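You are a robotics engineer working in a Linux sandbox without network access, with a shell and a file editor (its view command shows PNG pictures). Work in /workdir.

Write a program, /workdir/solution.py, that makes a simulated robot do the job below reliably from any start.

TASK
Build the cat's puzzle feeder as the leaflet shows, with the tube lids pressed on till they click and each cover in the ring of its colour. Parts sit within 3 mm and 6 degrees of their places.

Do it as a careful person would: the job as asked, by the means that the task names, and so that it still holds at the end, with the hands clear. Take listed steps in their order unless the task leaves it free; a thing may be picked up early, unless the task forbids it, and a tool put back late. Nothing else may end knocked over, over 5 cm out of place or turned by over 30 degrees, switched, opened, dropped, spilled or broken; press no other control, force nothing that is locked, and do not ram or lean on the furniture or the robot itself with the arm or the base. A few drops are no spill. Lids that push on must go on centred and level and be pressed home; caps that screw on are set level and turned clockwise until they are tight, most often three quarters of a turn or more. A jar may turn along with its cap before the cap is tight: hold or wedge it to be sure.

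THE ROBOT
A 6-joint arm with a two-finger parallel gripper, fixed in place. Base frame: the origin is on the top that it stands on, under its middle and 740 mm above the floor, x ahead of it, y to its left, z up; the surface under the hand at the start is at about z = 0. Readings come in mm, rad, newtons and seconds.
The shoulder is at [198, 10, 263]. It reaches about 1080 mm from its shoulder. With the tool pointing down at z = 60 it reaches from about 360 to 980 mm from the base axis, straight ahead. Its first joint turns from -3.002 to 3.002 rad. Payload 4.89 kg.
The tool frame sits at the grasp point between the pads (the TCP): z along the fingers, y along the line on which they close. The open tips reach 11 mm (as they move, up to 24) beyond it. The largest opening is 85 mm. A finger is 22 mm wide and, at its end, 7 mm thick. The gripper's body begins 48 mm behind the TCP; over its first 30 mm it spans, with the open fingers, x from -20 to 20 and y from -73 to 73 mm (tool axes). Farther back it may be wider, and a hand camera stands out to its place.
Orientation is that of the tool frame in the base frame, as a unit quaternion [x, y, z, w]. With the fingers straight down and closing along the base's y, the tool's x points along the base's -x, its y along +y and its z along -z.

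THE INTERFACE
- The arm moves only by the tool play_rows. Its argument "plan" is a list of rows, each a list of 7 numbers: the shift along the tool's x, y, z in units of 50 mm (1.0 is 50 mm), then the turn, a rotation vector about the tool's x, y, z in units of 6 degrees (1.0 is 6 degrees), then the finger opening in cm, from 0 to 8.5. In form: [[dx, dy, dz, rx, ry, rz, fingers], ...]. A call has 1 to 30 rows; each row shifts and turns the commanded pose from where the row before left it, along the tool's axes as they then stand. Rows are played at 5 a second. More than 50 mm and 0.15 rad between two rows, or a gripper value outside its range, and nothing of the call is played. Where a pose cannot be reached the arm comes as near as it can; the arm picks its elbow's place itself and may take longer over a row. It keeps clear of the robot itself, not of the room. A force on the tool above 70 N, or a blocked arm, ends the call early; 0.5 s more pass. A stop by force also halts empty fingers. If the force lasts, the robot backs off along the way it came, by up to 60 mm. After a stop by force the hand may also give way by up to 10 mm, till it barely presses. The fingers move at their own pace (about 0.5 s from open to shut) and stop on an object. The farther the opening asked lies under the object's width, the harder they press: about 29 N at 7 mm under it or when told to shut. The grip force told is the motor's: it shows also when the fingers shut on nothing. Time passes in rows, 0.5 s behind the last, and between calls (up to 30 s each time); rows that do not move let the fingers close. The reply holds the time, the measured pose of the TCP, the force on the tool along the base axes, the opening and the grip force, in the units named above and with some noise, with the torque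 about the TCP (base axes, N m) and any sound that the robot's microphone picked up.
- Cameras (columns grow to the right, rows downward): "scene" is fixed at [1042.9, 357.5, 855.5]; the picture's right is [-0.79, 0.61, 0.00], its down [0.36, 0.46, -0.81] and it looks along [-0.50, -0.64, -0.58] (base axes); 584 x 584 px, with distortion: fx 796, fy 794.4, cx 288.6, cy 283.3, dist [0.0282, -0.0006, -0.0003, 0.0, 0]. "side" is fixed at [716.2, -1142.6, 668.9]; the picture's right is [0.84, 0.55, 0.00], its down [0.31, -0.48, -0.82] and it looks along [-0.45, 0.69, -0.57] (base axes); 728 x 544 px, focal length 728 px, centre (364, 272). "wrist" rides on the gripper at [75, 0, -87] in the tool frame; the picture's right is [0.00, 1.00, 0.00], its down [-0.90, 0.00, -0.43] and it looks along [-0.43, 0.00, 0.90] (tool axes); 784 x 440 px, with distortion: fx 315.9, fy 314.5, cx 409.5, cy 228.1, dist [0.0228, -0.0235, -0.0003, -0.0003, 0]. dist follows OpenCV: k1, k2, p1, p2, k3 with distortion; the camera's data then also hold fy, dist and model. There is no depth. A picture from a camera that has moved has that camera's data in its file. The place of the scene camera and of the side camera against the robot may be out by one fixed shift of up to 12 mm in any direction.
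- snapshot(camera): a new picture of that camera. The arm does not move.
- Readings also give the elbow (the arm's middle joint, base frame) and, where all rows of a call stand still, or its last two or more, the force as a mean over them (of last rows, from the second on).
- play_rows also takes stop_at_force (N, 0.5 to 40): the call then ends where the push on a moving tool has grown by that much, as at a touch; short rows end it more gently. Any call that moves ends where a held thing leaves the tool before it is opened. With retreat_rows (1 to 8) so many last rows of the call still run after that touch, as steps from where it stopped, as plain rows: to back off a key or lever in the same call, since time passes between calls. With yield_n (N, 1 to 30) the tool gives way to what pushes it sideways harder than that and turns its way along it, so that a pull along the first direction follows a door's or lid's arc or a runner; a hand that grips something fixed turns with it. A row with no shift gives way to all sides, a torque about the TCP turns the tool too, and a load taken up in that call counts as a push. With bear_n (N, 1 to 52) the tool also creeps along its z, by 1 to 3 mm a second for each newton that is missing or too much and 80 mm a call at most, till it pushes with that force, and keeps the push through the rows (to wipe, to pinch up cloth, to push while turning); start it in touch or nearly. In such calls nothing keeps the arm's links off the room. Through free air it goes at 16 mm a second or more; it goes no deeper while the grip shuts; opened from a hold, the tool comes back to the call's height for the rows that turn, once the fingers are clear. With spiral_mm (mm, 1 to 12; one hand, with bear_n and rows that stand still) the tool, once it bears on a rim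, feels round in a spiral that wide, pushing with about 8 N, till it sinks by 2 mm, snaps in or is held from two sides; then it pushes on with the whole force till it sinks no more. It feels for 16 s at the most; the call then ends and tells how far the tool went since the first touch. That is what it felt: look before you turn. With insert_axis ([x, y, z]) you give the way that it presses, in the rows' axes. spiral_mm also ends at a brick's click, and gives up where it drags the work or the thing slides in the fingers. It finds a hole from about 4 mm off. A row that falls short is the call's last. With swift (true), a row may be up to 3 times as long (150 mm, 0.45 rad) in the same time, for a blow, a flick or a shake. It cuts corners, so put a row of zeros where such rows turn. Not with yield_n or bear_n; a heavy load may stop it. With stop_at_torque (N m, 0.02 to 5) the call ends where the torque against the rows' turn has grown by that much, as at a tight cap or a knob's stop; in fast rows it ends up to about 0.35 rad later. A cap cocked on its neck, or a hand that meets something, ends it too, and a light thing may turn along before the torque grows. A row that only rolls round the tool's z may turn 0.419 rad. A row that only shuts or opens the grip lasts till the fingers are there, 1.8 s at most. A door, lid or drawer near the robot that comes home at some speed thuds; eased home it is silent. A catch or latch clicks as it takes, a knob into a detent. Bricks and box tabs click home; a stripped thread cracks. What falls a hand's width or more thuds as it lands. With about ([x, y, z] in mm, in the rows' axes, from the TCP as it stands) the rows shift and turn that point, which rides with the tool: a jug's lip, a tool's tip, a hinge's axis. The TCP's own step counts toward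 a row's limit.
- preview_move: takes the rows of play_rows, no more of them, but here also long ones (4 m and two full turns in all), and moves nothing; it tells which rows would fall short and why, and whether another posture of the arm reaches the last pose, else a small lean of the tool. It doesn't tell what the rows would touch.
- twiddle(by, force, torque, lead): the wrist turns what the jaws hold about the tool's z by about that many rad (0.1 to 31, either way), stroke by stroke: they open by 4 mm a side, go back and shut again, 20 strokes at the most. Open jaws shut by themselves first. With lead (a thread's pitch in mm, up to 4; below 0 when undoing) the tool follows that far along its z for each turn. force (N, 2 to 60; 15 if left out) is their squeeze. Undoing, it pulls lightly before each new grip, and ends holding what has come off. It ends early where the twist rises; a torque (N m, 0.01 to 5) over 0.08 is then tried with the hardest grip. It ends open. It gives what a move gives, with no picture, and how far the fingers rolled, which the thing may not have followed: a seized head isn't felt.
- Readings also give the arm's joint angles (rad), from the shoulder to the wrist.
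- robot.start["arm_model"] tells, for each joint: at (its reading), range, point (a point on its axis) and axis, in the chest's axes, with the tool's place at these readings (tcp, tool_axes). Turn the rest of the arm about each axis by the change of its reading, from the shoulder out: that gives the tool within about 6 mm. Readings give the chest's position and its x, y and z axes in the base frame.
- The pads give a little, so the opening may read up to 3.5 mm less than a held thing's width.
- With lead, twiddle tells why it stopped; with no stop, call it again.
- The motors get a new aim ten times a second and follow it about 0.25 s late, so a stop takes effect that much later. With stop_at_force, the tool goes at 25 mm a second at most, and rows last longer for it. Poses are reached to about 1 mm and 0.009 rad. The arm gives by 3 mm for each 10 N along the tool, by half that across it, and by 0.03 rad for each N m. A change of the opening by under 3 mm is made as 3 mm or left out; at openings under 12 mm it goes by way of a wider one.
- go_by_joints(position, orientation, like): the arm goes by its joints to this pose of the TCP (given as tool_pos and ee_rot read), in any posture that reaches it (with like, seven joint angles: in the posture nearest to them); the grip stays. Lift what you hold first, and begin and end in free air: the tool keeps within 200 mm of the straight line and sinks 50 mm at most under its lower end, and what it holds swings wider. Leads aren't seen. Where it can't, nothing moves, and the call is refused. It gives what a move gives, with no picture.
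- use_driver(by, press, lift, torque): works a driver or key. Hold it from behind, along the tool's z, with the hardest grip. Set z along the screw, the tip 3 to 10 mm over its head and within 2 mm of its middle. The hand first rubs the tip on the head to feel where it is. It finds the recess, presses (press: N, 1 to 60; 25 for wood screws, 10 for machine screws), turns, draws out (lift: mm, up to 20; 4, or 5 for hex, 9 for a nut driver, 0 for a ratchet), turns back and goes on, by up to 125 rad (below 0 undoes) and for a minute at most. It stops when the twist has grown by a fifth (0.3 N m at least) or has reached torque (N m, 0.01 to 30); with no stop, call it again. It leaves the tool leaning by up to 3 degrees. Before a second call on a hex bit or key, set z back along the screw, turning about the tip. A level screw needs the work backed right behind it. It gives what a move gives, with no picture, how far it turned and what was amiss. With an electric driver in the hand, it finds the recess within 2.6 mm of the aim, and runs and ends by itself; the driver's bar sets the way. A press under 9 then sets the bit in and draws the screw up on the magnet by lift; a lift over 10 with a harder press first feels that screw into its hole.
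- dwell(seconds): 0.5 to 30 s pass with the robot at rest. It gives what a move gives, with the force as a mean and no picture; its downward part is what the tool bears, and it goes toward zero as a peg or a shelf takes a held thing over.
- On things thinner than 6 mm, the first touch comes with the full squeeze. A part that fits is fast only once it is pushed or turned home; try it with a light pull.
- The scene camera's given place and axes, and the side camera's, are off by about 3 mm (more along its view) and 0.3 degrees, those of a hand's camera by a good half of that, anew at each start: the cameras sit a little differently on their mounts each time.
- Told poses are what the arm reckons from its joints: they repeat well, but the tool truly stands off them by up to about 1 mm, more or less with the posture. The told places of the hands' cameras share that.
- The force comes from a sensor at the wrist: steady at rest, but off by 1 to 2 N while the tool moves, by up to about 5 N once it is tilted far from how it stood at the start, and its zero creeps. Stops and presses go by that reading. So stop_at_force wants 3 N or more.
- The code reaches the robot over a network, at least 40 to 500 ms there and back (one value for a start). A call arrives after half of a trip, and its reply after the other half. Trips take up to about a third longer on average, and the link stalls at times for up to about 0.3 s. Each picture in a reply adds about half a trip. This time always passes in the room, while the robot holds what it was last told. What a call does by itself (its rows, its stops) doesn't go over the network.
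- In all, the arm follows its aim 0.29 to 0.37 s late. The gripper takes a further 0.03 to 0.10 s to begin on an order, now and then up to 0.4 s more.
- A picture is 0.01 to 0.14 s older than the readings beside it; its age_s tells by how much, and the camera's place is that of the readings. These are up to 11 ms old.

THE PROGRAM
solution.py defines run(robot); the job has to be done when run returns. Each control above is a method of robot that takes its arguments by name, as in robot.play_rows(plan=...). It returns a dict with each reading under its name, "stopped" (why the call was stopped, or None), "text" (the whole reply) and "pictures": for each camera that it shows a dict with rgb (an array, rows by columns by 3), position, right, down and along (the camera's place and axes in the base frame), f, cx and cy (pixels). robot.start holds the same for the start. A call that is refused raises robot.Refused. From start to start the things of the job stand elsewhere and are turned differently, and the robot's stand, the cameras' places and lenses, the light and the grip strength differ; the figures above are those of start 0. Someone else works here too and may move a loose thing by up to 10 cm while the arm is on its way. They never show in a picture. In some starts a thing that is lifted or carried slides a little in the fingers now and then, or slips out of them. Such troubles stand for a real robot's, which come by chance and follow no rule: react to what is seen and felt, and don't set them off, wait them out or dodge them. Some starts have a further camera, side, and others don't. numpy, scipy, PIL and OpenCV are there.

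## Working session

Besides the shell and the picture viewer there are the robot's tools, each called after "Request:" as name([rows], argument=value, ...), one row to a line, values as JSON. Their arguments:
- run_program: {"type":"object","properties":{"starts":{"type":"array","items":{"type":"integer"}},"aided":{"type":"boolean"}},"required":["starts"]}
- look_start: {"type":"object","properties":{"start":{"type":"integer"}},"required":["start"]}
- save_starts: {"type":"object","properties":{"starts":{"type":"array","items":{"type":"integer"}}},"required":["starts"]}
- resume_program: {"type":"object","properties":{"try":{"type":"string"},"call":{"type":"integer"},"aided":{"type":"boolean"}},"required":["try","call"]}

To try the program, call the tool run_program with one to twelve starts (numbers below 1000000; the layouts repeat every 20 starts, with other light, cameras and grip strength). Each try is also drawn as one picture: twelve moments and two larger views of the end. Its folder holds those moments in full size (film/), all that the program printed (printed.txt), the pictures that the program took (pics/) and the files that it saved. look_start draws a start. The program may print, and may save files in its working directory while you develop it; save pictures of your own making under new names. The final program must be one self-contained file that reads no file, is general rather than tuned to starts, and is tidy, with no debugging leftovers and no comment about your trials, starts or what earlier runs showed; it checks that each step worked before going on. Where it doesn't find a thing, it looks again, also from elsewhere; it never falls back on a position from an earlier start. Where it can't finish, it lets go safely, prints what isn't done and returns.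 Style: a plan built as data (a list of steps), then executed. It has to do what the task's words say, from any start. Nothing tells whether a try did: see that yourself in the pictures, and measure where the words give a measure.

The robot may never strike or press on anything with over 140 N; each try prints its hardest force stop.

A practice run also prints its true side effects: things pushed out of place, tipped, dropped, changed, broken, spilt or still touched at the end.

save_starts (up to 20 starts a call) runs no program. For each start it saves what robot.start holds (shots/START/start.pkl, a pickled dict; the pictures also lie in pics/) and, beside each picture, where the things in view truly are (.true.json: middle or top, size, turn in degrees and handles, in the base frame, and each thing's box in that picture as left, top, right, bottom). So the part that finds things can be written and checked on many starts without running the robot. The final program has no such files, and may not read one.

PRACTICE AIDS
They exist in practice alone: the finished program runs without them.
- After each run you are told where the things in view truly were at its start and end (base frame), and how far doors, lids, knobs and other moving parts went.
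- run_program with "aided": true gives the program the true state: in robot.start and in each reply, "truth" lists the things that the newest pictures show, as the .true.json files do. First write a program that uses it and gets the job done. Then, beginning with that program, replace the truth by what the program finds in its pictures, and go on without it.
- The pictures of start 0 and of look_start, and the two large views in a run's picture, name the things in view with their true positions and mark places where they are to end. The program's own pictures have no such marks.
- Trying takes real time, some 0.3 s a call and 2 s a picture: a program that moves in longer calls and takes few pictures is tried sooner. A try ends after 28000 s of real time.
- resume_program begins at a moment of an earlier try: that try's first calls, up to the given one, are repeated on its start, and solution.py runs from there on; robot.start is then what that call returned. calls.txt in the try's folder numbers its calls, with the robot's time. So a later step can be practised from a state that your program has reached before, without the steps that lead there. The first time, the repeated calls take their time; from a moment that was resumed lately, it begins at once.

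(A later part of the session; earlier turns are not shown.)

```bash
cd /workdir && cat src/45_find.py src/50_kin.py
```

```text
# ---------------------------------------------------------------- finding things

TABLE = (-60.0, 680.0), (-1120.0, 200.0)        # where things may lie, in x and y
LEVEL, LOOSE = (4, 4, 2, 0.05, 0.05, 8), (6, 6, 6, 10, 10, 10)       # freedoms for fit()


def grid(region, step):
    return np.stack(np.meshgrid(*(np.arange(*limits, step) for limits in region), [0.0]), -1).reshape(-1, 3)


def balance(views):
    """Gains for red, green and blue that make the table grey."""
    points = grid(((200, 620), (-1000, 100)), 20)
    colours = np.vstack([sample(view.rgb, view.project(points))[view.shows(points)] for view in views])
    colours = colours[(colours.max(1) < 245) & (colours.min(1) > 60)]
    return np.median(colours.mean(1, keepdims=True) / colours, 0)


def footings(cells, known, radius):
    """Pairs of a height and the cells at which a thing of some radius may rest that high."""
    bare = np.ones(len(cells), bool)
    for thing in known:
        for height in {BOARD: (POCKET_FLOOR, BOARD_TOP), BASE: (BASE_TOP,)}.get(thing.shape, ()):
            inside = np.abs(transform(inverse(thing.pose), cells)[:, :2]) - thing.shape.solids[0].half[:2]
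            bare &= inside.max(1) > -radius
            yield height, cells[inside.max(1) < 8]
    yield 0.0, cells[bare]


def tint(colour, points, views):
    """The share of the views in which points (n, m, 3) have a colour."""
    total, count = np.zeros(len(points)), np.zeros(len(points))
    for view in views:
        found = sample(view.colour(colour), view.project(points))
        shown = found[..., 1] > 0.99
        total += np.sum(found[..., 0] * shown, 1)
        count += shown.sum(1)
    return total / np.maximum(count, min(len(views), 2) * points.shape[1])


def likeness(shape, poses, views, blur):
    """How well a shape's edges match the views at each of many poses."""
    total, count = np.zeros(len(poses)), np.zeros(len(poses))
    middles = transform(poses, shape.middle[None])[:, 0]
    for view in views:
        inside = np.flatnonzero(np.all(np.abs(view.project(middles) - view.lens[:2, 2])
                                       < 1.2 * view.lens[:2, 2], 1))
        for batch in np.array_split(inside, len(inside) // 1500 + 1):
            if len(batch):
                match, share = edge_match(shape, poses[batch], view, blur)
                total[batch] += np.sum(match * share, 1)
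                count[batch] += share.sum(1)
    return total / (count + 0.5)


def score(shape, place, views, others):
    """How sure it is that a shape stands at a pose: 0.5 or more where it does."""
    matches, shares = np.array([support(shape, place, view, others) for view in views]).T
    spots = transform(place[None], np.array(shape.spots))
    coloured = 1.0 if shape.colour == "glass" else tint(shape.colour, spots, views)[0]
    return float(matches @ shares / (shares.sum() + 0.15) * min(0.4 + coloured, 1))


def scan(shape, rest, views, known, region, keep):
    """The likeliest poses, well apart, of a shape that rests in one way somewhere in a region."""
    lying = shift(*-transform(rest, shape.middle[None])[0]) @ rest
    body = transform(lying, shape.hull)
    radius = np.linalg.norm(body[:, :2], axis=1).max()
    step = float(np.clip(round(radius / 12), 3, 12))
    level = abs(rest[2, 2]) > 0.999
    yaws = [0] if shape.round and level else np.arange(0, shape.period if level else 360,
                                                       np.degrees(1.5 * step / radius))
    turned = np.array([turn(Z, yaw) @ lying for yaw in yaws], np.float32)
    rough, found, scores = shape.thinned(24), [np.zeros((0, 4, 4))], [[]]
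    for height, cells in footings(grid(region, step), known if shape.pinches else [], radius):
        middles = cells + (height - body[:, 2].min()) * Z
        around = middles[:, None] + 9 * np.array([X, Y, -X, -Y])
        middles = middles[tint(shape.colour, around, views) > 0.3]
        for first in range(0, len(middles), 1000):
            poses = np.repeat(turned[None], len(middles[first:first + 1000]), 0)
            poses[:, :, :3, 3] += middles[first:first + 1000, None]
            poses = poses.reshape(-1, 4, 4)
            poses = poses[tint(shape.colour, transform(poses, np.array(shape.spots)), views) > 0.5]
            found.append(poses)
            scores.append(likeness(rough, poses, views, step / 2))
    poses = np.concatenate(found)[np.argsort(-np.concatenate(scores))[:4000]]
    poses = poses[np.argsort(-likeness(shape.thinned(90), poses, views, step / 2))]
    finer = np.linspace(-1, 1, 7) * step
    nudges = np.array([shift(x, y) @ turn(Z, np.degrees(spin / radius))
                       for x in finer for y in finer for spin in (finer if len(yaws) > 1 else [0])])
    best = []
    while len(poses) and len(best) < keep:
        middles = transform(poses, shape.middle[None])[:, 0]
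        rough = pose(poses[0, :3, 3] - middles[0], Rotation.from_matrix(poses[0, :3, :3]).as_matrix())
        near = nudges @ rough
        near[:, :3, 3] += middles[0]
        best.append(near[np.argmax(likeness(shape.thinned(120), near, views, max(step / 5, 1.0)))])
        poses = poses[np.linalg.norm((middles - middles[0])[:, :2], axis=1) > 2 * step + 8]
    return best


def locate(shape, guess, views, others, freedom=LOOSE, pivot=None):
    """The thing of this shape that lies near a guess, with its score."""
    pivot = pose(Thing(shape, guess).middle) if pivot is None else pivot
    steps = np.linspace(-1.3, 1.3, 9)
    shifts = np.array([pivot @ shift(x * freedom[0], y * freedom[1]) @ inverse(pivot) for x in steps for y in steps])
    likeliest = shifts[np.argmax(likeness(shape.thinned(90), shifts @ guess, views, 2.0))] @ guess
    starts, reaches = [guess, likeliest], (6, 4.5, 3.5, 2.5, 2, 1.5, 1.5)
    if shape.round and shape.period:
        guess = fit(shape, likeliest, views, freedom, others, reaches[:3], pivot)
        if freedom[5] > 5:
            spun = np.array([guess @ turn(Z, angle) for angle in range(-90, 90, 5)])
            guess = spun[np.argmax(likeness(shape, spun, views, 1.0))]
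        offsets = np.minimum(freedom[:3], 1.5) * np.array([0 * X, X, Y, Z, -X, -Y, -Z])
        starts = [guess @ shift(*offset) for offset in offsets]
        reaches = reaches[2:]
    places = [fit(shape, start, views, freedom, others, reaches, pivot) for start in starts]
    scores = [score(shape, place, views, others) for place in places]
    return Thing(shape, places[int(np.argmax(scores))], max(scores))


def levelled(place):
    return pose(place[:3, 3]) @ turn(Z, heading(place))


def locate_resting(shape, guess, views, others):
    """Like locate, but takes a thing as upright, or as lying this way round, unless it plainly is not."""
    found = locate(shape, guess, views, others)
    if tilt(found.pose) < 9:
        middle = shift(*shape.middle)
        rival = locate(shape, levelled(found.pose @ middle) @ inverse(middle), views, others, LEVEL)
        return rival if rival.score > found.score - 0.04 else found
    if tilt(found.pose) > 60 and shape.period:
        rival = locate(shape, found.pose @ shift(z=2 * shape.middle[2]) @ turn(X, 180), views, others)
        return rival if rival.score > found.score else found
    return found


def locate_held(shape, guess, view, width):
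    """A part in the fingers: near a guess, unless it has plainly slid or swung away from there."""
    pinch, freedom = view.tool @ shift(z=finger_reach(width) - 8), (3, 0.3, 3, 0.3, 2, 2)
    near = locate(shape, guess, [view], [], freedom, pinch)
    moves = np.array([shift(x, 0, z) for x in range(-12, 13, 2) for z in range(-8, 25, 2)])
    swings = np.array([turn(Y, angle) for angle in range(-30, 31, 2)])
    guesses = pinch @ (moves[:, None] @ swings).reshape(-1, 4, 4) @ inverse(pinch) @ guess
    ends = transform(inverse(view.tool) @ guesses, np.outer([0, 2], shape.middle))
    guesses = guesses[ends[..., 2].min(1) < finger_reach(width) + 1]
    guesses = guesses[np.argsort(-likeness(shape.thinned(90), guesses, [view], 2.0))[:3]]
    far = max((locate(shape, guess, [view], [], freedom, pinch) for guess in guesses), key=lambda found: found.score, default=near)
    return far if far.score > near.score + 0.06 else near


def overlaps(thing, others):
    """Whether a thing's core lies inside another thing, or under the table."""
    solids = [solid.moved(shift(z=-other.shape.recess)) for other in others for solid in other.solids] + STAND
    body = thing.solids[0].hull()
    core = np.vstack([body.mean(0) + size * (body - body.mean(0)) for size in (0.15, 0.3, 0.45, 0.6)])
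    inside = np.any([core[:, 2] < -2] + [solid.distance(core) < 0 for solid in solids], 0)
    return inside.mean() > 0.25


def nearest_views(views, point, count):
    """The views that show a point best."""
    return sorted(views, key=lambda view: np.linalg.norm(view.camera[:3, 3] - point)
                  + 1000 * (not view.shows(point[None])[0]))[:count]


def find(shape, count, views, known, region=TABLE):
    """Up to count things of a shape that the views show and that are not yet known."""
    found = []
    for rest in [pose(), *shape.rests]:
        others = solids_of(known) + STAND
        for guess in scan(shape, rest, views, known, region, 2 * count + 2):
            if not overlaps(Thing(shape, guess), known):
                near = nearest_views(views, Thing(shape, guess).middle, 6)
                found.append(locate(shape, guess, near, others, LOOSE if shape.pinches else LEVEL))
        kept = []
        for thing in sorted(found, key=lambda thing: -thing.score):
            if thing.score > 0.6 * shape.sure and not overlaps(thing, known + kept):
                kept.append(thing)
        found = kept[:count]
        if len(found) == count and found[-1].score > shape.sure:
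            break
    return found


def find_cloth(views):
    """The heap of cloth, as columns that grow higher toward its middle."""
    cells = grid(TABLE, 30)
    teal = tint("teal", cells[:, None] + 9 * np.array([X, Y, -X, -Y]) + 15 * Z, views) > 0.55
    _, patches = cv2.connectedComponents(teal.astype(np.uint8).reshape(len(set(cells[:, 1])), -1))
    sizes = np.bincount(patches.ravel())[1:]
    if sizes.max(initial=0) < 4:
        return []
    heap = (patches == np.argmax(sizes) + 1).astype(np.uint8)
    heap = cv2.morphologyEx(heap, cv2.MORPH_CLOSE, np.ones((3, 3)))
    inward = cv2.distanceTransform(heap, cv2.DIST_L2, 3).ravel()
    columns = [cylinder(20, 0, min(45 * depth, 125)).moved(shift(*cell))
               for cell, depth in zip(cells, inward) if depth]
    return [Thing(Shape("cloth", columns, np.zeros(0), recess=200), pose())]

# ---------------------------------------------------------------- the arm as a model

class Kinematics:
    """The six joints in the posture that the arm works in: elbow up, wrist ahead."""

    def __init__(self, start):
        model = start["arm_model"]
        used = [i for i, (low, high) in enumerate(model["range"]) if high > low]
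        chest = np.array(start["chest position"])
        points = np.array(model["point"])[used] + chest
        axes = np.array(model["axis"])[used]
        tcp = np.array(model["tcp"]) + chest
        side = axes[1]
        self.origin = points[0]
        self.offsets = (points[1:5] - self.origin) @ side
        self.upper = np.linalg.norm(np.cross(points[2] - points[1], side))
        self.fore = np.linalg.norm(np.cross(points[3] - points[2], side))
        self.wrist = abs((tcp - points[4]) @ axes[4])
        self.tool = abs((tcp - points[4]) @ axes[5])
        self.limits = np.array(model["range"])[used]
        self.limits[2, 0] = 0.12
        self.limits[4] = 0.3, np.pi - 0.3

    def joints(self, tools, margin=0.08):
        """Joint angles for tool poses (n, 4, 4), with nan where there are none."""
        x, z = tools[:, :3, 0], tools[:, :3, 2]
        centre = tools[:, :3, 3] - self.tool * z - self.origin
        with np.errstate(invalid="ignore"):
            q1 = np.arctan2(centre[:, 1], centre[:, 0])
            q1 -= np.arcsin(self.offsets[3] / np.hypot(centre[:, 0], centre[:, 1]))
            ahead = np.c_[np.cos(q1), np.sin(q1), 0 * q1]
            side = np.cross(Z, ahead)
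            link = unit(np.cross(z, side))
            wrist = centre - self.wrist * link
            out, up = np.sum(wrist * ahead, 1), wrist[:, 2]
            q3 = np.arccos((out ** 2 + up ** 2 - self.upper ** 2 - self.fore ** 2)
                           / (2 * self.upper * self.fore))
            q2 = np.arctan2(out, up)
            q2 -= np.arctan2(self.fore * np.sin(q3), self.upper + self.fore * np.cos(q3))
            q4 = q2 + q3 + np.arctan2(link[:, 2], np.sum(link * ahead, 1))
            q5 = np.arccos(np.sum(z * side, 1))
            q6 = np.arctan2(np.sum(x * np.cross(link, z), 1), -np.sum(x * link, 1))
            q = np.c_[q1, q2, q3, q4, q5, q6]
            q[~np.all((q >= self.limits[:, 0] + margin) & (q <= self.limits[:, 1] - margin), 1)] = np.nan
        return q

    def chain(self, q):
        """Tool poses and the links, as (from, to, radius), for joint angles (n, 6)."""
        ahead = np.c_[np.cos(q[:, 0]), np.sin(q[:, 0]), np.zeros(len(q))]
        side = np.cross(Z, ahead)

        def toward(angle):
            return np.sin(angle)[:, None] * ahead + np.cos(angle)[:, None] * Z

        elbow = self.origin + self.upper * toward(q[:, 1])
        wrist = elbow + self.fore * toward(q[:, 1] + q[:, 2])
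        link = toward(q[:, 1] + q[:, 2] - q[:, 3] + np.pi / 2)
        z = np.cos(q[:, 4:5]) * side + np.sin(q[:, 4:5]) * np.cross(side, link)
        x = -np.cos(q[:, 5:6]) * link + np.sin(q[:, 5:6]) * np.cross(link, z)
        upper, fore, _, outer = (offset * side for offset in self.offsets)
        centre = wrist + outer + self.wrist * link
        tools = np.tile(np.eye(4), (len(q), 1, 1))
        tools[:, :3] = np.stack([x, np.cross(z, x), z, centre + self.tool * z], -1)
        links = [(self.origin + 0 * side, self.origin + 1.05 * upper, 62),
                 (self.origin + upper, elbow + upper, 54),
                 (elbow + fore, wrist + fore, 42),
                 (elbow + fore, elbow + 1.05 * upper, 60),
                 (wrist - 20 * side, wrist + outer, 43),
                 (wrist + outer - 15 * link, centre + 10 * link, 43),
                 (centre - 20 * z, centre + (self.tool - 115) * z, 43)]
        return tools, links


def finger_reach(opening):
    """How far the finger tips stand beyond the TCP; they swing forward as they shut."""
    return 11 + 0.92 * (np.sqrt(57.15 ** 2 - (opening / 2 - 4.85) ** 2) - 43)


def hand_balls(opening):
    """The gripper and its camera as balls (x, y, z, radius) in the tool frame."""
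    tip, gap, outer = finger_reach(opening), opening / 2, 50 + 0.12 * opening
    balls = [(x, gap + 3.6, tip - z, 3.6) for x in (-7.6, 0, 7.6) for z in (3.6, 10, 17, 24, 31)]
    balls += [(x, gap + y, tip, 0) for x in (-11, 11) for y in (0, 7)]
    balls += [(0, gap + 7.5, tip - z, 7.5) for z in (19, 27, 35)]
    balls += [(x, gap + y, tip - z, 11) for x in (-6, 6) for y, z in ((9, 46), (23, 52))]
    balls += [(x, y * outer, z, 15) for x in (-6, 6) for y in (0.6, 1) for z in (-60, -80)]
    balls += [(75, y, -97, 20) for y in (8, 26)] + [(48, 10, -110, 20)]
    balls += [(x, -y, z, radius) for x, y, z, radius in balls]
    return np.array(balls + [(0, 0, -70, 22), (0, 0, -100, 38)])


def segment_distance(points, start, end):
    """From points (n, m, 3) to n segments."""
    line, offset = (end - start)[:, None], points - start[:, None]
    share = np.clip(np.sum(offset * line, -1) / np.sum(line * line, -1), 0, 1)
    return np.linalg.norm(offset - share[..., None] * line, axis=-1)


STAND = [box((-300, 150), (-212, 212), (70, 100)), cylinder(76, 100, 185).moved(shift(60))]
ARM_MARGIN = 10.0
CARRY = 150.0           # a height that clears the parts and the finished feeder


class Space:
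    """Tells how much room the arm, its hand and a load have among a set of solids."""

    def __init__(self, kinematics, solids, opening, load=(), carry=CARRY):
        self.kinematics, self.solids, self.carry = kinematics, list(solids) + STAND, carry
        self.balls = np.vstack([hand_balls(opening), *load])
        self.middles = np.array([solid.pose[:3, 3] for solid in self.solids])
        self.reaches = np.array([np.abs(solid.pose[:3, :3]) @ solid.half for solid in self.solids])

    def room(self, q):
        """The least clearance, up to 40, for each set of joint angles; negative where it is nan."""
        valid = ~np.isnan(q[:, 0])
        room = np.full(len(q), -1000.0)
        if not valid.any():
            return room
        tools, links = self.kinematics.chain(q[valid])
        groups = [(transform(tools, self.balls[:, :3]), self.balls[:, 3])]
        gaps = [segment_distance(groups[0][0], a, b) - self.balls[:, 3] - radius for a, b, radius in links[:3]]
        for a, b, radius in links[1:]:
            count = int(np.linalg.norm(a[0] - b[0]) / 35) + 2
            groups.append((np.linspace(a, b, count, axis=1), radius + ARM_MARGIN))
        for points, radii in groups:
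            low, high = points.min((0, 1)) - np.max(radii) - 40, points.max((0, 1)) + np.max(radii) + 40
            near = np.all((self.middles + self.reaches > low) & (self.middles - self.reaches < high), 1)
            gaps += [self.solids[i].distance(points) - radii for i in np.flatnonzero(near)]
            gaps.append(points[..., 2] - radii)
        room[valid] = np.min([gap.min(1) for gap in gaps], 0).clip(max=40)
        return room

    def room_at(self, tools):
        return self.room(self.kinematics.joints(np.asarray(tools)))

    def room_along(self, start, end):
        """The least clearance on the straight line between two tool poses."""
        count = int(distance(start, end) / 8) + 3
        return self.room_at([between(start, end, s) for s in np.linspace(0, 1, count)]).min()

    def sweep(self, a, b):
        """Joint angles from a to b, so close that no part of the arm skips an obstacle."""
        span = np.abs(b - a) @ [900, 900, 550, 350, 350, 120]
        return np.linspace(a, b, int(span / 14) + 2)

    def way(self, start, goal):
        """Joint angles that lead from one tool pose to another with room to spare, or None."""
        ends = self.kinematics.joints(np.array([start, goal]), margin=-0.01)
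        if np.isnan(ends).any():
            return None
        room = self.room(ends)

        def clear(corners, wanted):
            q = np.vstack([self.sweep(a, b) for a, b in zip(corners, corners[1:])])
            tcp = self.kinematics.chain(q)[0][:, :3, 3]
            needed = np.full(len(q), wanted)
            for end, end_room in zip((start, goal), room):
                away = np.linalg.norm(tcp - end[:3, 3], axis=1)
                needed = np.minimum(needed, end_room - 1.5 + 0.1 * away)
            return np.all(self.room(q[::6]) >= needed[::6]) and np.all(self.room(q) >= needed)

        for wanted in (25.0, 10.0):
            for stops in self.detours(start, goal):
                corners = self.kinematics.joints(np.array([start, *stops, goal]), margin=-0.01)
                if not np.isnan(corners).any() and clear(corners, wanted):
                    return corners
        return None

    def detours(self, start, goal):
        """Lists of poses to pass through: over everything that may stand on the table first.

        A load stays low as long as it can, so that it would not fall far.
        """
        def lowest(tool):
            return np.min(transform(tool, self.balls[:, :3])[:, 2] - self.balls[:, 3])

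        def raised(tool, height):
            return shift(z=max(height - lowest(tool), 0)) @ tool

        def backed(tool):
            return tool @ shift(z=-90)

        away = (start - goal)[:3, 3] * [1, 1, 0]
        if distance(start, goal) < 130:
            yield []
        if self.carry < CARRY:
            for back in (100, 150):
                if np.linalg.norm(away) > back + 40 and lowest(goal) > self.carry + 40:
                    before = shift(*back * unit(away)) @ goal
                    yield [raised(start, self.carry), shift(z=self.carry - lowest(goal)) @ before, before]
            yield [raised(start, self.carry), raised(goal, self.carry)]
        for height in (CARRY, 210, 300):
            yield [raised(start, height), raised(goal, height)]
            yield [raised(backed(start), height), raised(backed(goal), height)]
        yield []
        middle = (start[:3, 3] + goal[:3, 3]) / 2
        hubs = [pose((x, y, z)) @ hand(yaw) for z in (280, 380) for x in (430, 560)
                for y in (np.clip(middle[1], -650, -300), -480) for yaw in (-50, -140, 40)]
        for hub in hubs:
            for first in (raised(start, 250), backed(start), raised(start, 130), start):
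                for last in (raised(goal, 250), backed(goal), raised(goal, 130), goal):
                    yield [first, hub, last]
```

```bash
cd /workdir && cat src/60_arm.py src/70_bench.py
```

```text
# ---------------------------------------------------------------- moving the arm

class Trouble(Exception):
    """A step did not go as meant. near is a point round which to look, lost a thing that is gone."""

    def __init__(self, text, near=None, lost=None):
        super().__init__(text)
        self.near, self.lost = near, lost


@dataclass
class Load:
    """A part in the fingers: its pose in the tool frame and the width at which it is held."""
    thing: Thing
    hold: np.ndarray
    width: float
    taken: np.ndarray = None    # the hold in which it was picked up
    doubtful: bool = False      # it has slid far or would not go in, and wants a new grip

    @property
    def balls(self):
        balls = self.thing.shape.balls
        return np.c_[transform(self.hold, balls[:, :3]), balls[:, 3]]


class Arm:
    """Moves the tool to poses in the base frame."""

    def __init__(self, robot):
        self.robot, self.reading = robot, robot.start
        self.kinematics = Kinematics(robot.start)
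        self.aim = self.tool
        self.opening = min(self.width, 85.0)
        self.load = None
        self.clicked = False
        facing = inverse(self.tool) @ camera_pose(robot.start["pictures"]["wrist"])
        self.mount = Mount(pose(CAMERA_PLACE, facing[:3, :3]))
        self.camera_gaps = []

    @property
    def tool(self):
        return pose(self.reading["tool_pos"], Rotation.from_quat(self.reading["ee_rot"]).as_matrix())

    @property
    def width(self):
        return self.reading["grip_width"]

    def rows(self, poses):
        steps = [difference(a, b) for a, b in zip([self.aim, *poses], poses)]
        return [[*map(float, step[:3] / 50), *map(float, np.degrees(step[3:]) / 6), self.opening / 10]
                for step in steps]

    def play(self, poses, **options):
        """Plays one row for each pose. Returns whether a touch that was asked for ended it."""
        while poses:
            batch, poses = poses[:30], poses[30:]
            try:
                self.reading = self.robot.play_rows(plan=self.rows(batch), **options)
            except self.robot.Refused as refusal:
                raise Trouble(f"a move was refused: {refusal}") from refusal
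            self.clicked |= "snap" in str(self.reading.get("heard"))
            stopped = self.reading["stopped"] or ""
            touched = "as much as was asked" in stopped
            if touched:
                way = unit(batch[-1][:3, 3] - [self.aim, *batch][-2][:3, 3])
                self.aim = shift(*way * (way @ (self.tool - batch[-1])[:3, 3])) @ batch[-1]
            else:
                self.aim = self.tool if stopped else batch[-1]
            if self.load and self.width < self.load.width - 5:
                thing, self.load = self.load.thing, None
                raise Trouble(f"the {thing.shape.name} slipped out", self.tool[:3, 3], thing)
            if touched:
                return True
            if "left the tool" in stopped:
                poses = batch[np.argmin([distance(tool, self.aim) for tool in batch]):] + poses
            elif stopped:
                raise Trouble(stopped, self.tool[:3, 3])
        return False

    def line(self, goal, step=25.0, **options):
        change = difference(self.aim, goal)
        count = int(max(np.linalg.norm(change[:3]) / step, np.linalg.norm(change[3:]) / 0.12)) + 1
        return self.play([between(self.aim, goal, (i + 1) / count) for i in range(count)], **options)

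    def rise(self, height, step=15.0):
        self.line(shift(z=height) @ self.aim, step)

    def miss(self, tool):
        """The level shift by which the foot of the load, or else the TCP, stands beside its place."""
        foot = self.load.hold if self.load else pose()
        return shift(*((tool - self.tool) @ foot)[:2, 3])

    def sink(self, line, depth, **options):
        """Goes slowly down the vertical through a pose, taking up what the arm stands beside it."""
        start = self.miss(line) @ self.aim
        depths = np.linspace(0, depth, max(int(depth / 1.5), 1) + 1)[1:]
        return self.play([shift(z=-down) @ start for down in depths], **options)

    def follow(self, corners, **options):
        """Goes slowly from corner to corner, taking up what the arm stands beside the first."""
        self.line(corners[0], 6)
        miss, poses = self.miss(corners[0]), []
        for a, b in zip(corners, corners[1:]):
            change = difference(a, b)
            count = int(max(np.linalg.norm(change[:3]) / 1.3, np.linalg.norm(change[3:]) / 0.04, 1))
            poses += [miss @ between(a, b, (i + 1) / count) for i in range(count)]
        return self.play(poses, **options)

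    def travel(self, goal, space):
        """Goes to a pose on a way that keeps clear of everything known."""
        corners = space.way(self.aim, goal)
        if corners is None:
            raise Trouble("no clear way")
        poses = []
        for a, b in zip(corners, corners[1:]):
            fine = self.kinematics.chain(np.linspace(a, b, 400 if np.abs(b - a).max() > 1e-4 else 0))[0]
            for index, tool in enumerate(fine):
                last = poses[-1] if poses else self.aim
                turned = np.arccos(np.clip((np.sum(last[:3, :3] * tool[:3, :3]) - 1) / 2, -1, 1))
                if distance(last, tool) > (26 if self.load else 36) or turned > 0.125 or index == len(fine) - 1:
                    poses.append(tool)
        self.play(poses + [goal])
        if distance(self.tool, goal) > 2.5:
            self.aim = self.tool
            self.line(goal)

    def fingers(self, opening):
        opening = float(np.clip(opening, 0, 85))
        if abs(opening - self.opening) > 0.5:
            self.opening = opening
            self.play([self.aim])

    def picture(self):
        """A picture, with its camera's place freed of the fixed shift against the arm's readings."""
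        picture = self.robot.snapshot(camera="wrist")["pictures"]["wrist"]
        self.camera_gaps.append((self.tool @ self.mount.told)[:3, 3] - picture["position"])
        return {**picture, "position": picture["position"] + np.median(self.camera_gaps, 0)}

    def look(self, picture=None):
        """A view in which the gripper and what it holds are masked."""
        hidden = [solid.moved(self.load.hold).hull() for solid in self.load.thing.shape.solids] if self.load else []
        return View(picture or self.picture(), self.mount, self.width, hidden)


# ---------------------------------------------------------------- knowing the table

STOCK = {BASE: 1, BOARD: 2, LEAFLET: 1, **dict.fromkeys(COVERS.values(), 1), LID: 3, FORK: 4, TUBE: 3}

# x, y, z, yaw and lean of the hand for views that together cover the table
SURVEY = [(450, 40, 390, -90, -15), (290, 10, 390, -90, -15), (230, -230, 390, -45, -15),
          (600, -350, 390, -180, -15), (260, -520, 390, 0, 0), (500, -600, 390, -180, 0),
          (480, -740, 310, -120, -15), (200, -750, 340, -45, -15), (200, -800, 380, 0, 0)]

# where things may reach up to, as long as the table has not been seen
UNSEEN = [box((-80, 100), (-900, -230), (0, 275)), box((100, 700), (-1150, 220), (0, 150))]


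class Bench:
    """What stands on the table, kept up to date from the camera."""

    def __init__(self, arm):
        self.arm, self.things, self.mistakes = arm, [], []
        self.random = np.random.default_rng(0)
        self.surveys = 0

    def all(self, shape):
        return [thing for thing in self.things if thing.shape is shape]

    @property
    def base(self):
        if not self.all(BASE):
            raise Trouble("the base is not in sight")
        return self.all(BASE)[0]

    def solids(self, *without):
        """The solids of all things but these and the one in the hand."""
        held = [self.arm.load.thing] if self.arm.load else []
        return solids_of(self.things, *without, *held)

    def space(self, opening=None, without=(), load=None):
        """The room for the hand as it is now, or with another opening or load."""
        if opening is None:
            opening, load = self.arm.width, self.arm.load
        unseen = [] if self.all(LEAFLET) else UNSEEN[:1] if self.things else UNSEEN
        heights = [np.ptp(thing.shape.hull[:, 2]) for thing in self.things if thing.shape.pinches and not thing.placed]
        carry = max(heights + [40]) + BOARD_TOP + 12 if load and not self.missing() else CARRY
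        return Space(self.arm.kinematics, self.solids(*without) + unseen, opening,
                     [load.balls] if load else [], carry)

    def go(self, goal):
        self.arm.travel(goal, self.space())

    def tour(self, choices):
        """A view from the first pose that can be reached out of each list of poses."""
        views = []
        for poses in choices:
            space = self.space()
            for tool in np.array(poses)[space.room_at(poses) > 12][:3]:
                if space.way(self.arm.aim, tool) is not None:
                    self.arm.travel(tool, space)
                    views.append(self.arm.look())
                    break
        return views

    def around(self, point, ranges):
        """Views of a point from all round, one from each of the ranges."""
        choices, first = [], heading(self.arm.aim) + 180
        yaws = sorted((first + np.arange(len(ranges)) * 360 / len(ranges) + 190) % 360 - 190)
        for yaw, far in zip(yaws, ranges):
            tools = [hand(yaw + swing, lean) for lean in (0, -15, 15, -30, 30, -45, -60) for swing in (0, 25, -25)]
            cameras = [tool @ self.arm.mount.told for tool in tools]
            choices.append([shift(*(point - camera[:3, 3] - far * camera[:3, 2])) @ tool
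                            for tool, camera in zip(tools, cameras)])
        return self.tour(choices)

    def survey(self):
        """Looks over the whole table, each time from other places, and finds what is not known."""
        spread = np.array([35, 35, 15, 20, 5]) * min(self.surveys, 1)
        places = [[np.array(place) + self.random.uniform(-1, 1, 5) * spread for _ in range(4)] + [place]
                  for place in SURVEY]
        views = self.tour([[pose(place[:3]) @ hand(*place[3:]) for place in near] for near in places])
        self.surveys += 1
        if len(views) < 2:
            raise Trouble("the table cannot be overlooked")
        if not self.things:
            self.arm.mount.balance = balance(views)
            self.things = find_cloth(views)
            for base in find(BASE, 1, views, self.things):
                self.calibrate(base, views)
        self.review(views, TABLE)

    def calibrate(self, base, views):
        """Fits the camera's seat on the hand to views of the base, which lies flat on the table."""
        flat = shift(*base.pose[:2, 3]) @ turn(Z, heading(base.pose))
        base.pose = fit(BASE, flat, views, (8, 8, 0.2, 0.1, 0.1, 4), self.solids(base),
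                        (6, 5, 4, 3, 3, 2, 2, 1.5, 1.5, 1.5), mount=self.arm.mount)

    def move(self, thing, place):
        """Notes a thing's new pose; what is built on the base goes with it."""
        if thing.shape is BASE:
            for part in self.things:
                if part.placed:
                    part.pose = place @ inverse(thing.pose) @ part.pose
        thing.pose = place

    def shown(self, thing, views):
        """The views that would show most of a thing from near enough."""
        others = self.solids(thing) + STAND
        return [view for view in nearest_views(views, thing.middle, 6)
                if support(thing.shape, thing.pose, view, others)[1] > (0.5 if thing.shape.pinches else 0.25)]

    def measure(self, thing, views):
        """Refines a thing's pose from views. Returns whether it is where it was thought to be.

        Height and tilt are taken as known for the large things, and where there is but one view.
        """
        others = self.solids(thing) + STAND
        if thing.shape.pinches and len(views) > 1:
            found = locate_resting(thing.shape, thing.pose, views, others)
        else:
            found = locate(thing.shape, thing.pose, views, others, (4, 4, 0.02, 0.01, 0.01, 3))
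        there = found.score > 0.75 * thing.shape.sure
        note("measure", thing, found, len(views))
        if there:
            self.move(thing, found.pose)
            thing.score = found.score
        return there

    def confirms(self, thing, view):
        """Whether one view alone does not speak against a thing's pose."""
        match, share = support(thing.shape, thing.pose, view, self.solids(thing) + STAND, blur=1.0)
        note("confirms", match, share)
        return share < (0.3 if thing.shape.pinches else 0.04) or match > (0.4 if thing.shape.pinches else 0.9) * thing.shape.sure

    def check_neighbours(self, centre, views):
        """Measures the loose parts near a thing anew, and looks for any that is gone."""
        for thing in list(self.things):
            if thing.shape.pinches and not thing.placed and 0 < distance(thing.pose, centre.pose) < 150:
                shown = self.shown(thing, views)
                if len(shown) > 1 and not self.measure(thing, shown):
                    raise Trouble(f"a {thing.shape.name} nearby has moved", thing.middle, thing)

    def forget(self, thing):
        """Drops a thing; one that was never seen well will not be believed at that place again."""
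        self.things.remove(thing)
        if not thing.checked and thing.score < 0.9 * thing.shape.sure:
            self.mistakes.append(thing)

    def review(self, views, region):
        """Drops the loose things that are gone from a region and finds the missing ones in it."""
        held = self.arm.load.thing if self.arm.load else None
        old_base = self.all(BASE)
        for thing in list(self.things):
            inside = all(low < at < high for at, (low, high) in zip(thing.middle, region))
            if inside and thing.shape in STOCK and thing is not held and not thing.placed:
                shown = self.shown(thing, views)
                if len(shown) > 1 and not self.measure(thing, shown):
                    self.things.remove(thing)
        for shape, count in STOCK.items():
            missing = count - len(self.all(shape))
            if missing:
                known = [thing for thing in self.things if thing is not held and not (shape is BASE and thing.placed)]
                known += [thing for thing in self.mistakes if thing.shape is shape]
                found = find(shape, missing, views, known, region)
                found = [thing for thing in found if region is TABLE or thing.score > 0.85 * shape.sure]
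                if shape is BASE and found and old_base:
                    self.move(old_base[0], found[0].pose)
                self.things += [thing for thing in found if self.beside_cloth(thing)]
                note("found", shape.name, *found)

    def beside_cloth(self, thing):
        """Whether a find is more than a fold of the cloth. The cloth is not where a sure part is."""
        for cloth in self.things:
            if cloth.shape.name == "cloth" and thing.shape.pinches:
                gaps = [column.distance(thing.middle * [1, 1, 0]) for column in cloth.solids]
                if thing.score < thing.shape.sure and min(gaps, default=50) < 10:
                    return False
                cloth.shape.solids = [column for column, gap in zip(cloth.solids, gaps) if gap > 30]
        return True

    def search(self, point):
        """Looks round a point for what has changed there. Returns the views."""
        point = np.array([*point[:2], 20.0])
        region = [(max(at - 190, low), min(at + 190, high)) for at, (low, high) in zip(point, TABLE)]
        views = self.around(point, (350, 330, 350, 330))
        if len(views) > 1:
            self.review(views, region)
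        return views

    def missing(self):
        return [shape for shape, count in STOCK.items()
                if len(self.all(shape)) < count and (shape.pinches or shape is BASE)]

    def ring_colours(self, views):
        """The colour of the ring round each well."""
        rings = np.array([transform(self.base.pose @ shift(*well), circle(31.5, BASE_TOP)[:, 0]) for well in WELLS])
        shares = {colour: tint(colour, rings, views) for colour in COVERS}
        return max(permutations(COVERS), key=lambda order: sum(shares[colour][i] for i, colour in enumerate(order)))
```

```bash
cd /workdir && cat src/75_grip.py dev.py devrun.py; cat build.sh sm.sh cl.py ed.py
```

```text
# ---------------------------------------------------------------- choosing grips

SPARE_OPENING = 12.0        # how much wider than a part the fingers come down
HOVER = 60.0                # how far back the hand waits before it takes a part


@cache
def holds(shape):
    """All ways to hold a shape: its poses in the tool frame, the widths, and what each costs."""
    rows = []
    for choice, (width, yaws, height, depths) in enumerate(shape.pinches):
        for lean in np.arange(-180, 180, 7.5):
            for rank, depth in enumerate(depths):
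                for offset in (0, -7.5, 7.5) if lean else (0,):
                    tool = turn(Y, 180 + lean) @ shift(offset, 0, depth - finger_reach(width))
                    cost = 2 * (lean != 0) + 3 * (abs(lean) > shape.slant) + abs(lean) / 30
                    cost += 1.2 * rank + abs(offset) / 10 + 3 * choice
                    rows += [(inverse(shift(z=height) @ turn(Z, yaw) @ tool), width, cost) for yaw in yaws]
    return [np.array(column) for column in zip(*rows)]


def turns_of(shape):
    """The turns about its own axis that leave a part as good as before."""
    return np.array([turn(Z, angle) for angle in np.arange(0, 360, shape.period or 15)])


def least_room(space, tools, moves):
    """The least clearance of each tool pose over some moves, given as functions of the poses."""
    room = np.full(len(tools), np.inf)
    for move in moves:
        open_ = room > 0
        if open_.any():
            room[open_] = np.minimum(room[open_], space.room_at(move(tools[open_])))
    return room


def upward(*heights):
    return [lambda tools, height=height: shift(z=height) @ tools for height in heights]


def backward(*lengths):
    return [lambda tools, length=length: tools @ shift(z=-length) for length in lengths]


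def roll_cost(arm, tools):
    """A small cost for turning the wrist far."""
    q = arm.kinematics.joints(np.concatenate([arm.aim[None], tools]))
    return np.nan_to_num(np.abs(q[1:, 5] - q[0, 5]) / 4, nan=1.0)


def seating(bench, load, seat, carrier=None):
    """The pose, among those as good as the seat, in which the hand sets a part in best; or None."""
    if 180 - tilt(load.hold) > load.thing.shape.slant or tilt(load.thing.pose) > 6:
        return None
    seats = seat @ turns_of(load.thing.shape)
    tools = seats @ inverse(load.hold)
    space = bench.space(load.width + SPARE_OPENING, without=[load.thing])
    room = least_room(space, tools, upward(0, 20, 50, 90))
    cost = roll_cost(bench.arm, tools) - np.minimum(room, 8) / 2
    if carrier:
        cost += 12 * np.abs(tools[:, :3, 1] @ seat[:3, 0])
    cost[room < 2] = np.inf
    return seats[np.argmin(cost)] if np.isfinite(cost).any() else None


def staging(bench, load, near):
    """A pose on the bare table in which the hand can leave a part; or None.

    The part is to stand or fall upright there. Failing that, one that lay out of easy reach is laid nearer.
    """
    shape, shoulder = load.thing.shape, bench.arm.kinematics.origin[:2]
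    cells = grid(((200, 581), (-860, -99)), 20)
    others = bench.solids(load.thing) + STAND
    clearance = np.min([solid.distance(cells + z * Z) for z in (5, 80) for solid in others], 0)
    awkward = np.abs(np.linalg.norm(cells[:, :2] - shoulder, axis=1) - 610)
    cost = np.linalg.norm(cells - near, axis=1) / 8 - np.minimum(clearance, 110)
    space = bench.space(load.width + SPARE_OPENING, without=[load.thing])
    ways = [([turn(load.hold[1, :3], side * topple) for side in {1, -1 if topple else 1}], 220)
            for topple in shape.topples]
    if abs(np.linalg.norm(load.thing.middle[:2] - shoulder) - 610) > 170:
        ways.append(([pose(rotation=load.thing.pose[:3, :3]) @ shift(*-shape.middle)], 130))
    for attitudes, limit in ways:
        stances = np.array([turn(Z, yaw) @ attitude for yaw in ALL_ROUND for attitude in attitudes])
        stances[:, 2, 3] -= transform(stances, shape.hull)[..., 2].min(1)
        order = np.argsort(cost)
        for cell in cells[order[(clearance[order] > 55) & (awkward[order] < limit)][:200:20]]:
            places = shift(*cell) @ stances
            tools = places @ inverse(load.hold)
            room = least_room(space, tools, upward(0, 40) + backward(25, HOVER))
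            if room.max() > 1.5:
                return places[np.argmax(np.minimum(room, 10) - 100 * (room <= 1.5) - roll_cost(bench.arm, tools))]
    return None


def choose_grip(bench, thing, seat):
    """The best hold on a thing from which it can be seated, or else stood upright; or None."""
    poses, widths, costs = holds(thing.shape)
    tools = thing.pose @ inverse(poses)
    lean = np.degrees(np.arccos(np.clip(-tools[:, 2, 2], -1, 1)))
    costs = costs + lean / 20 + 6 * np.abs(tools[:, 2, 1]) + roll_cost(bench.arm, tools)
    order = np.argsort(costs)
    order = order[(lean[order] < 85) & ~np.isnan(bench.arm.kinematics.joints(tools[order])[:, 0])]
    hopeless = set()
    for first in range(0, len(order), 100):
        batch = order[first:first + 100]
        room, ease = np.zeros((2, len(batch)))
        for width in set(widths[batch]):
            same = widths[batch] == width
            wide, shut = bench.space(width + SPARE_OPENING), bench.space(width, without=[thing])
            room[same] = least_room(wide, tools[batch[same]], backward(0, 12, 25, 40, HOVER))
            same &= room > 1.5
            if same.any():
                room[same] = least_room(shut, tools[batch[same]], upward(0, 12, 25))
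                ease[same] = bench.space(width + SPARE_OPENING, without=[thing]).room_at(shift(z=8) @ tools[batch[same]])
        ranked = np.argsort(costs[batch] - 0.4 * np.minimum(ease, 9))
        for index in batch[ranked[room[ranked] > 1.5]]:
            load, kind = Load(thing, poses[index], widths[index]), tuple(poses[index][:3, 2:].round(2).ravel())
            if seating(bench, load, seat) is not None:
                return load
            if kind not in hopeless and staging(bench, load, thing.middle) is not None:
                return load
            hopeless.add(kind)
    return None


def note(*a):
    import time
    out=[]
    for x in a:
        if isinstance(x,Thing): out.append('%s(%.1f %.1f %.1f y%.1f t%.1f s%.2f)'%(x.shape.name,*x.pose[:3,3],heading(x.pose),tilt(x.pose),x.score))
        elif isinstance(x,np.ndarray): out.append(np.array2string(x,precision=2,suppress_small=True,max_line_width=200))
        elif isinstance(x,float): out.append('%.2f'%x)
        else: out.append(str(x))
    LOG.append('%6.1f %4.0f p%03d '%(STATE.get('t',0),time.process_time(),STATE.get('pic',0))+' '.join(out))
    if STATE.get('echo'): print(LOG[-1])
LOG=[]; STATE={}
OFF={}


_run=run
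MAXT=6; LIMIT=2200
_init=Builder.__init__
def _i(self,robot): _init(self,robot); STATE['b']=self
Builder.__init__=_i
class Abort(BaseException): pass
class Spy:
    def __init__(self,r): self.r=r; self.start=r.start; self.Refused=r.Refused; self.widths=[]; self.w=85; self.state=[]; self.calls=[]
    def snap(self):
        b=STATE['b']; a=b.arm; m=a.mount
        return dict(things=[(t.shape.name,t.pose.copy(),t.score,t.placed,t.shape.solids if t.shape.name=='cloth' else None) for t in b.bench.things],
                    hold=(a.load.thing.shape.name,a.load.hold.copy()) if a.load else None,mount=(m.told,m.error.copy(),m.balance),aim=a.aim.copy(),tool=a.tool,opening=a.opening,
                    held=[t for t in b.bench.all(a.load.thing.shape) if not t.placed].index(a.load.thing) if a.load and a.load.thing in b.bench.things else 0,
                    rings=tuple(s.shape.colour for s in sorted(b.steps[10:],key=lambda s:s.seat[0,3])) or ('green','red','blue'))
    def __getattr__(self,n):
        f=getattr(self.r,n)
        def g(**k):
            if sum('TROUBLE' in l for l in LOG)>=MAXT or STATE.get('t',0)>LIMIT: raise Abort()
            out=f(**k)
            if 'time_s' in out: STATE['t']=out['time_s']
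            if 'grip_width' in out: self.w=out['grip_width']
            if n=='snapshot':
                STATE['pic']=STATE.get('pic',0)+1; self.widths.append(self.w); self.state.append(dict(self.snap(),truth=out.get('truth')))
            else: self.calls.append((n,k,STATE['b'].arm.aim.copy() if 'b' in STATE else None,{a:b for a,b in out.items() if a not in ('pictures','truth')}))
            if out.get('heard') and out['heard']!='snap': note('HEARD',out['heard'])
            if out.get('stopped') and 'as much as was asked' not in out['stopped']: note('STOPPED',out['stopped'],np.array(out['tool_pos']))
            return out
        return g
def run(robot):
    import traceback,pickle
    spy=Spy(robot)
    try: _run(spy)
    except Abort: note('ABORT'); print('ABORT')
    except Exception: note('CRASH',traceback.format_exc()); print('CRASH',traceback.format_exc()[-600:])
    note('END'); pickle.dump({k:robot.start.get(k) for k in ('arm_model','chest position')},open('model.pkl','wb'))
    st=[dict(s,things=[(*t[:4],[(x.pose,x.half,x.rounding) for x in t[4]] if t[4] else None) for t in s['things']]) for s in spy.state]
    open('log.txt','w').write('\n'.join(LOG)+'\n'); pickle.dump(spy.widths,open('widths.pkl','wb')); pickle.dump(st,open('state.pkl','wb')); pickle.dump(spy.calls,open('calls.pkl','wb'))
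#!/bin/bash
cd /workdir; cat src/*.py dev.py $2 > ${1:-solution.py}
#!/bin/bash
# summary of a run number
for d in $(ls -d /workdir/runs/$(printf %03d $1)_start* | sort -t t -k4 -n); do echo "== $(basename $d) $(tail -1 $d/log.txt | cut -c1-20) hops:$(grep -c ' lower ' $d/log.txt) hooks:$(grep -c ' hook ' $d/log.txt) stages:$(grep -c 'stage at' $d/log.txt)"; grep "TROUBLE\|CRASH\|ABORT\|SLID\|HEARD\|Error" $d/log.txt | cut -c1-${2:-110} | head -${3:-7}; done
"""cl.py N START T0 T1 : calls of a run between two times"""
import sys,pickle,glob,numpy as np
n,s,t0,t1=map(float,sys.argv[1:5]); C=pickle.load(open(glob.glob(f'runs/{int(n):03d}_start{int(s)}')[0]+'/calls.pkl','rb'))
std=('time_s','tool_pos','ee_rot','ft_','grip_w','finger_f','joint','elbow','chest')
for name,k,aim,o in C:
    if t0<=o['time_s']<=t1:
        extra=[l for l in o['text'].split('\n') if not l.startswith(std)]
        print(o['time_s'],len(k.get('plan',[])),{a:b for a,b in k.items() if a!='plan'},'from',aim[:3,3].round(1),'at',o['tool_pos'],'F',o['ft_force'],'w',o['grip_width'],' | '.join(extra)[:300])
def sub(f,a,b,c=1):
    s=open(f).read(); assert a in s,(f,a); open(f,'w').write(s.replace(a,b) if c==0 else s.replace(a,b,c))
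def cut(f,a,b,new):
    s=open(f).read(); i=s.index(a); j=s.index(b,i+1) if b else len(s); open(f,'w').write(s[:i]+new+s[j:])
```

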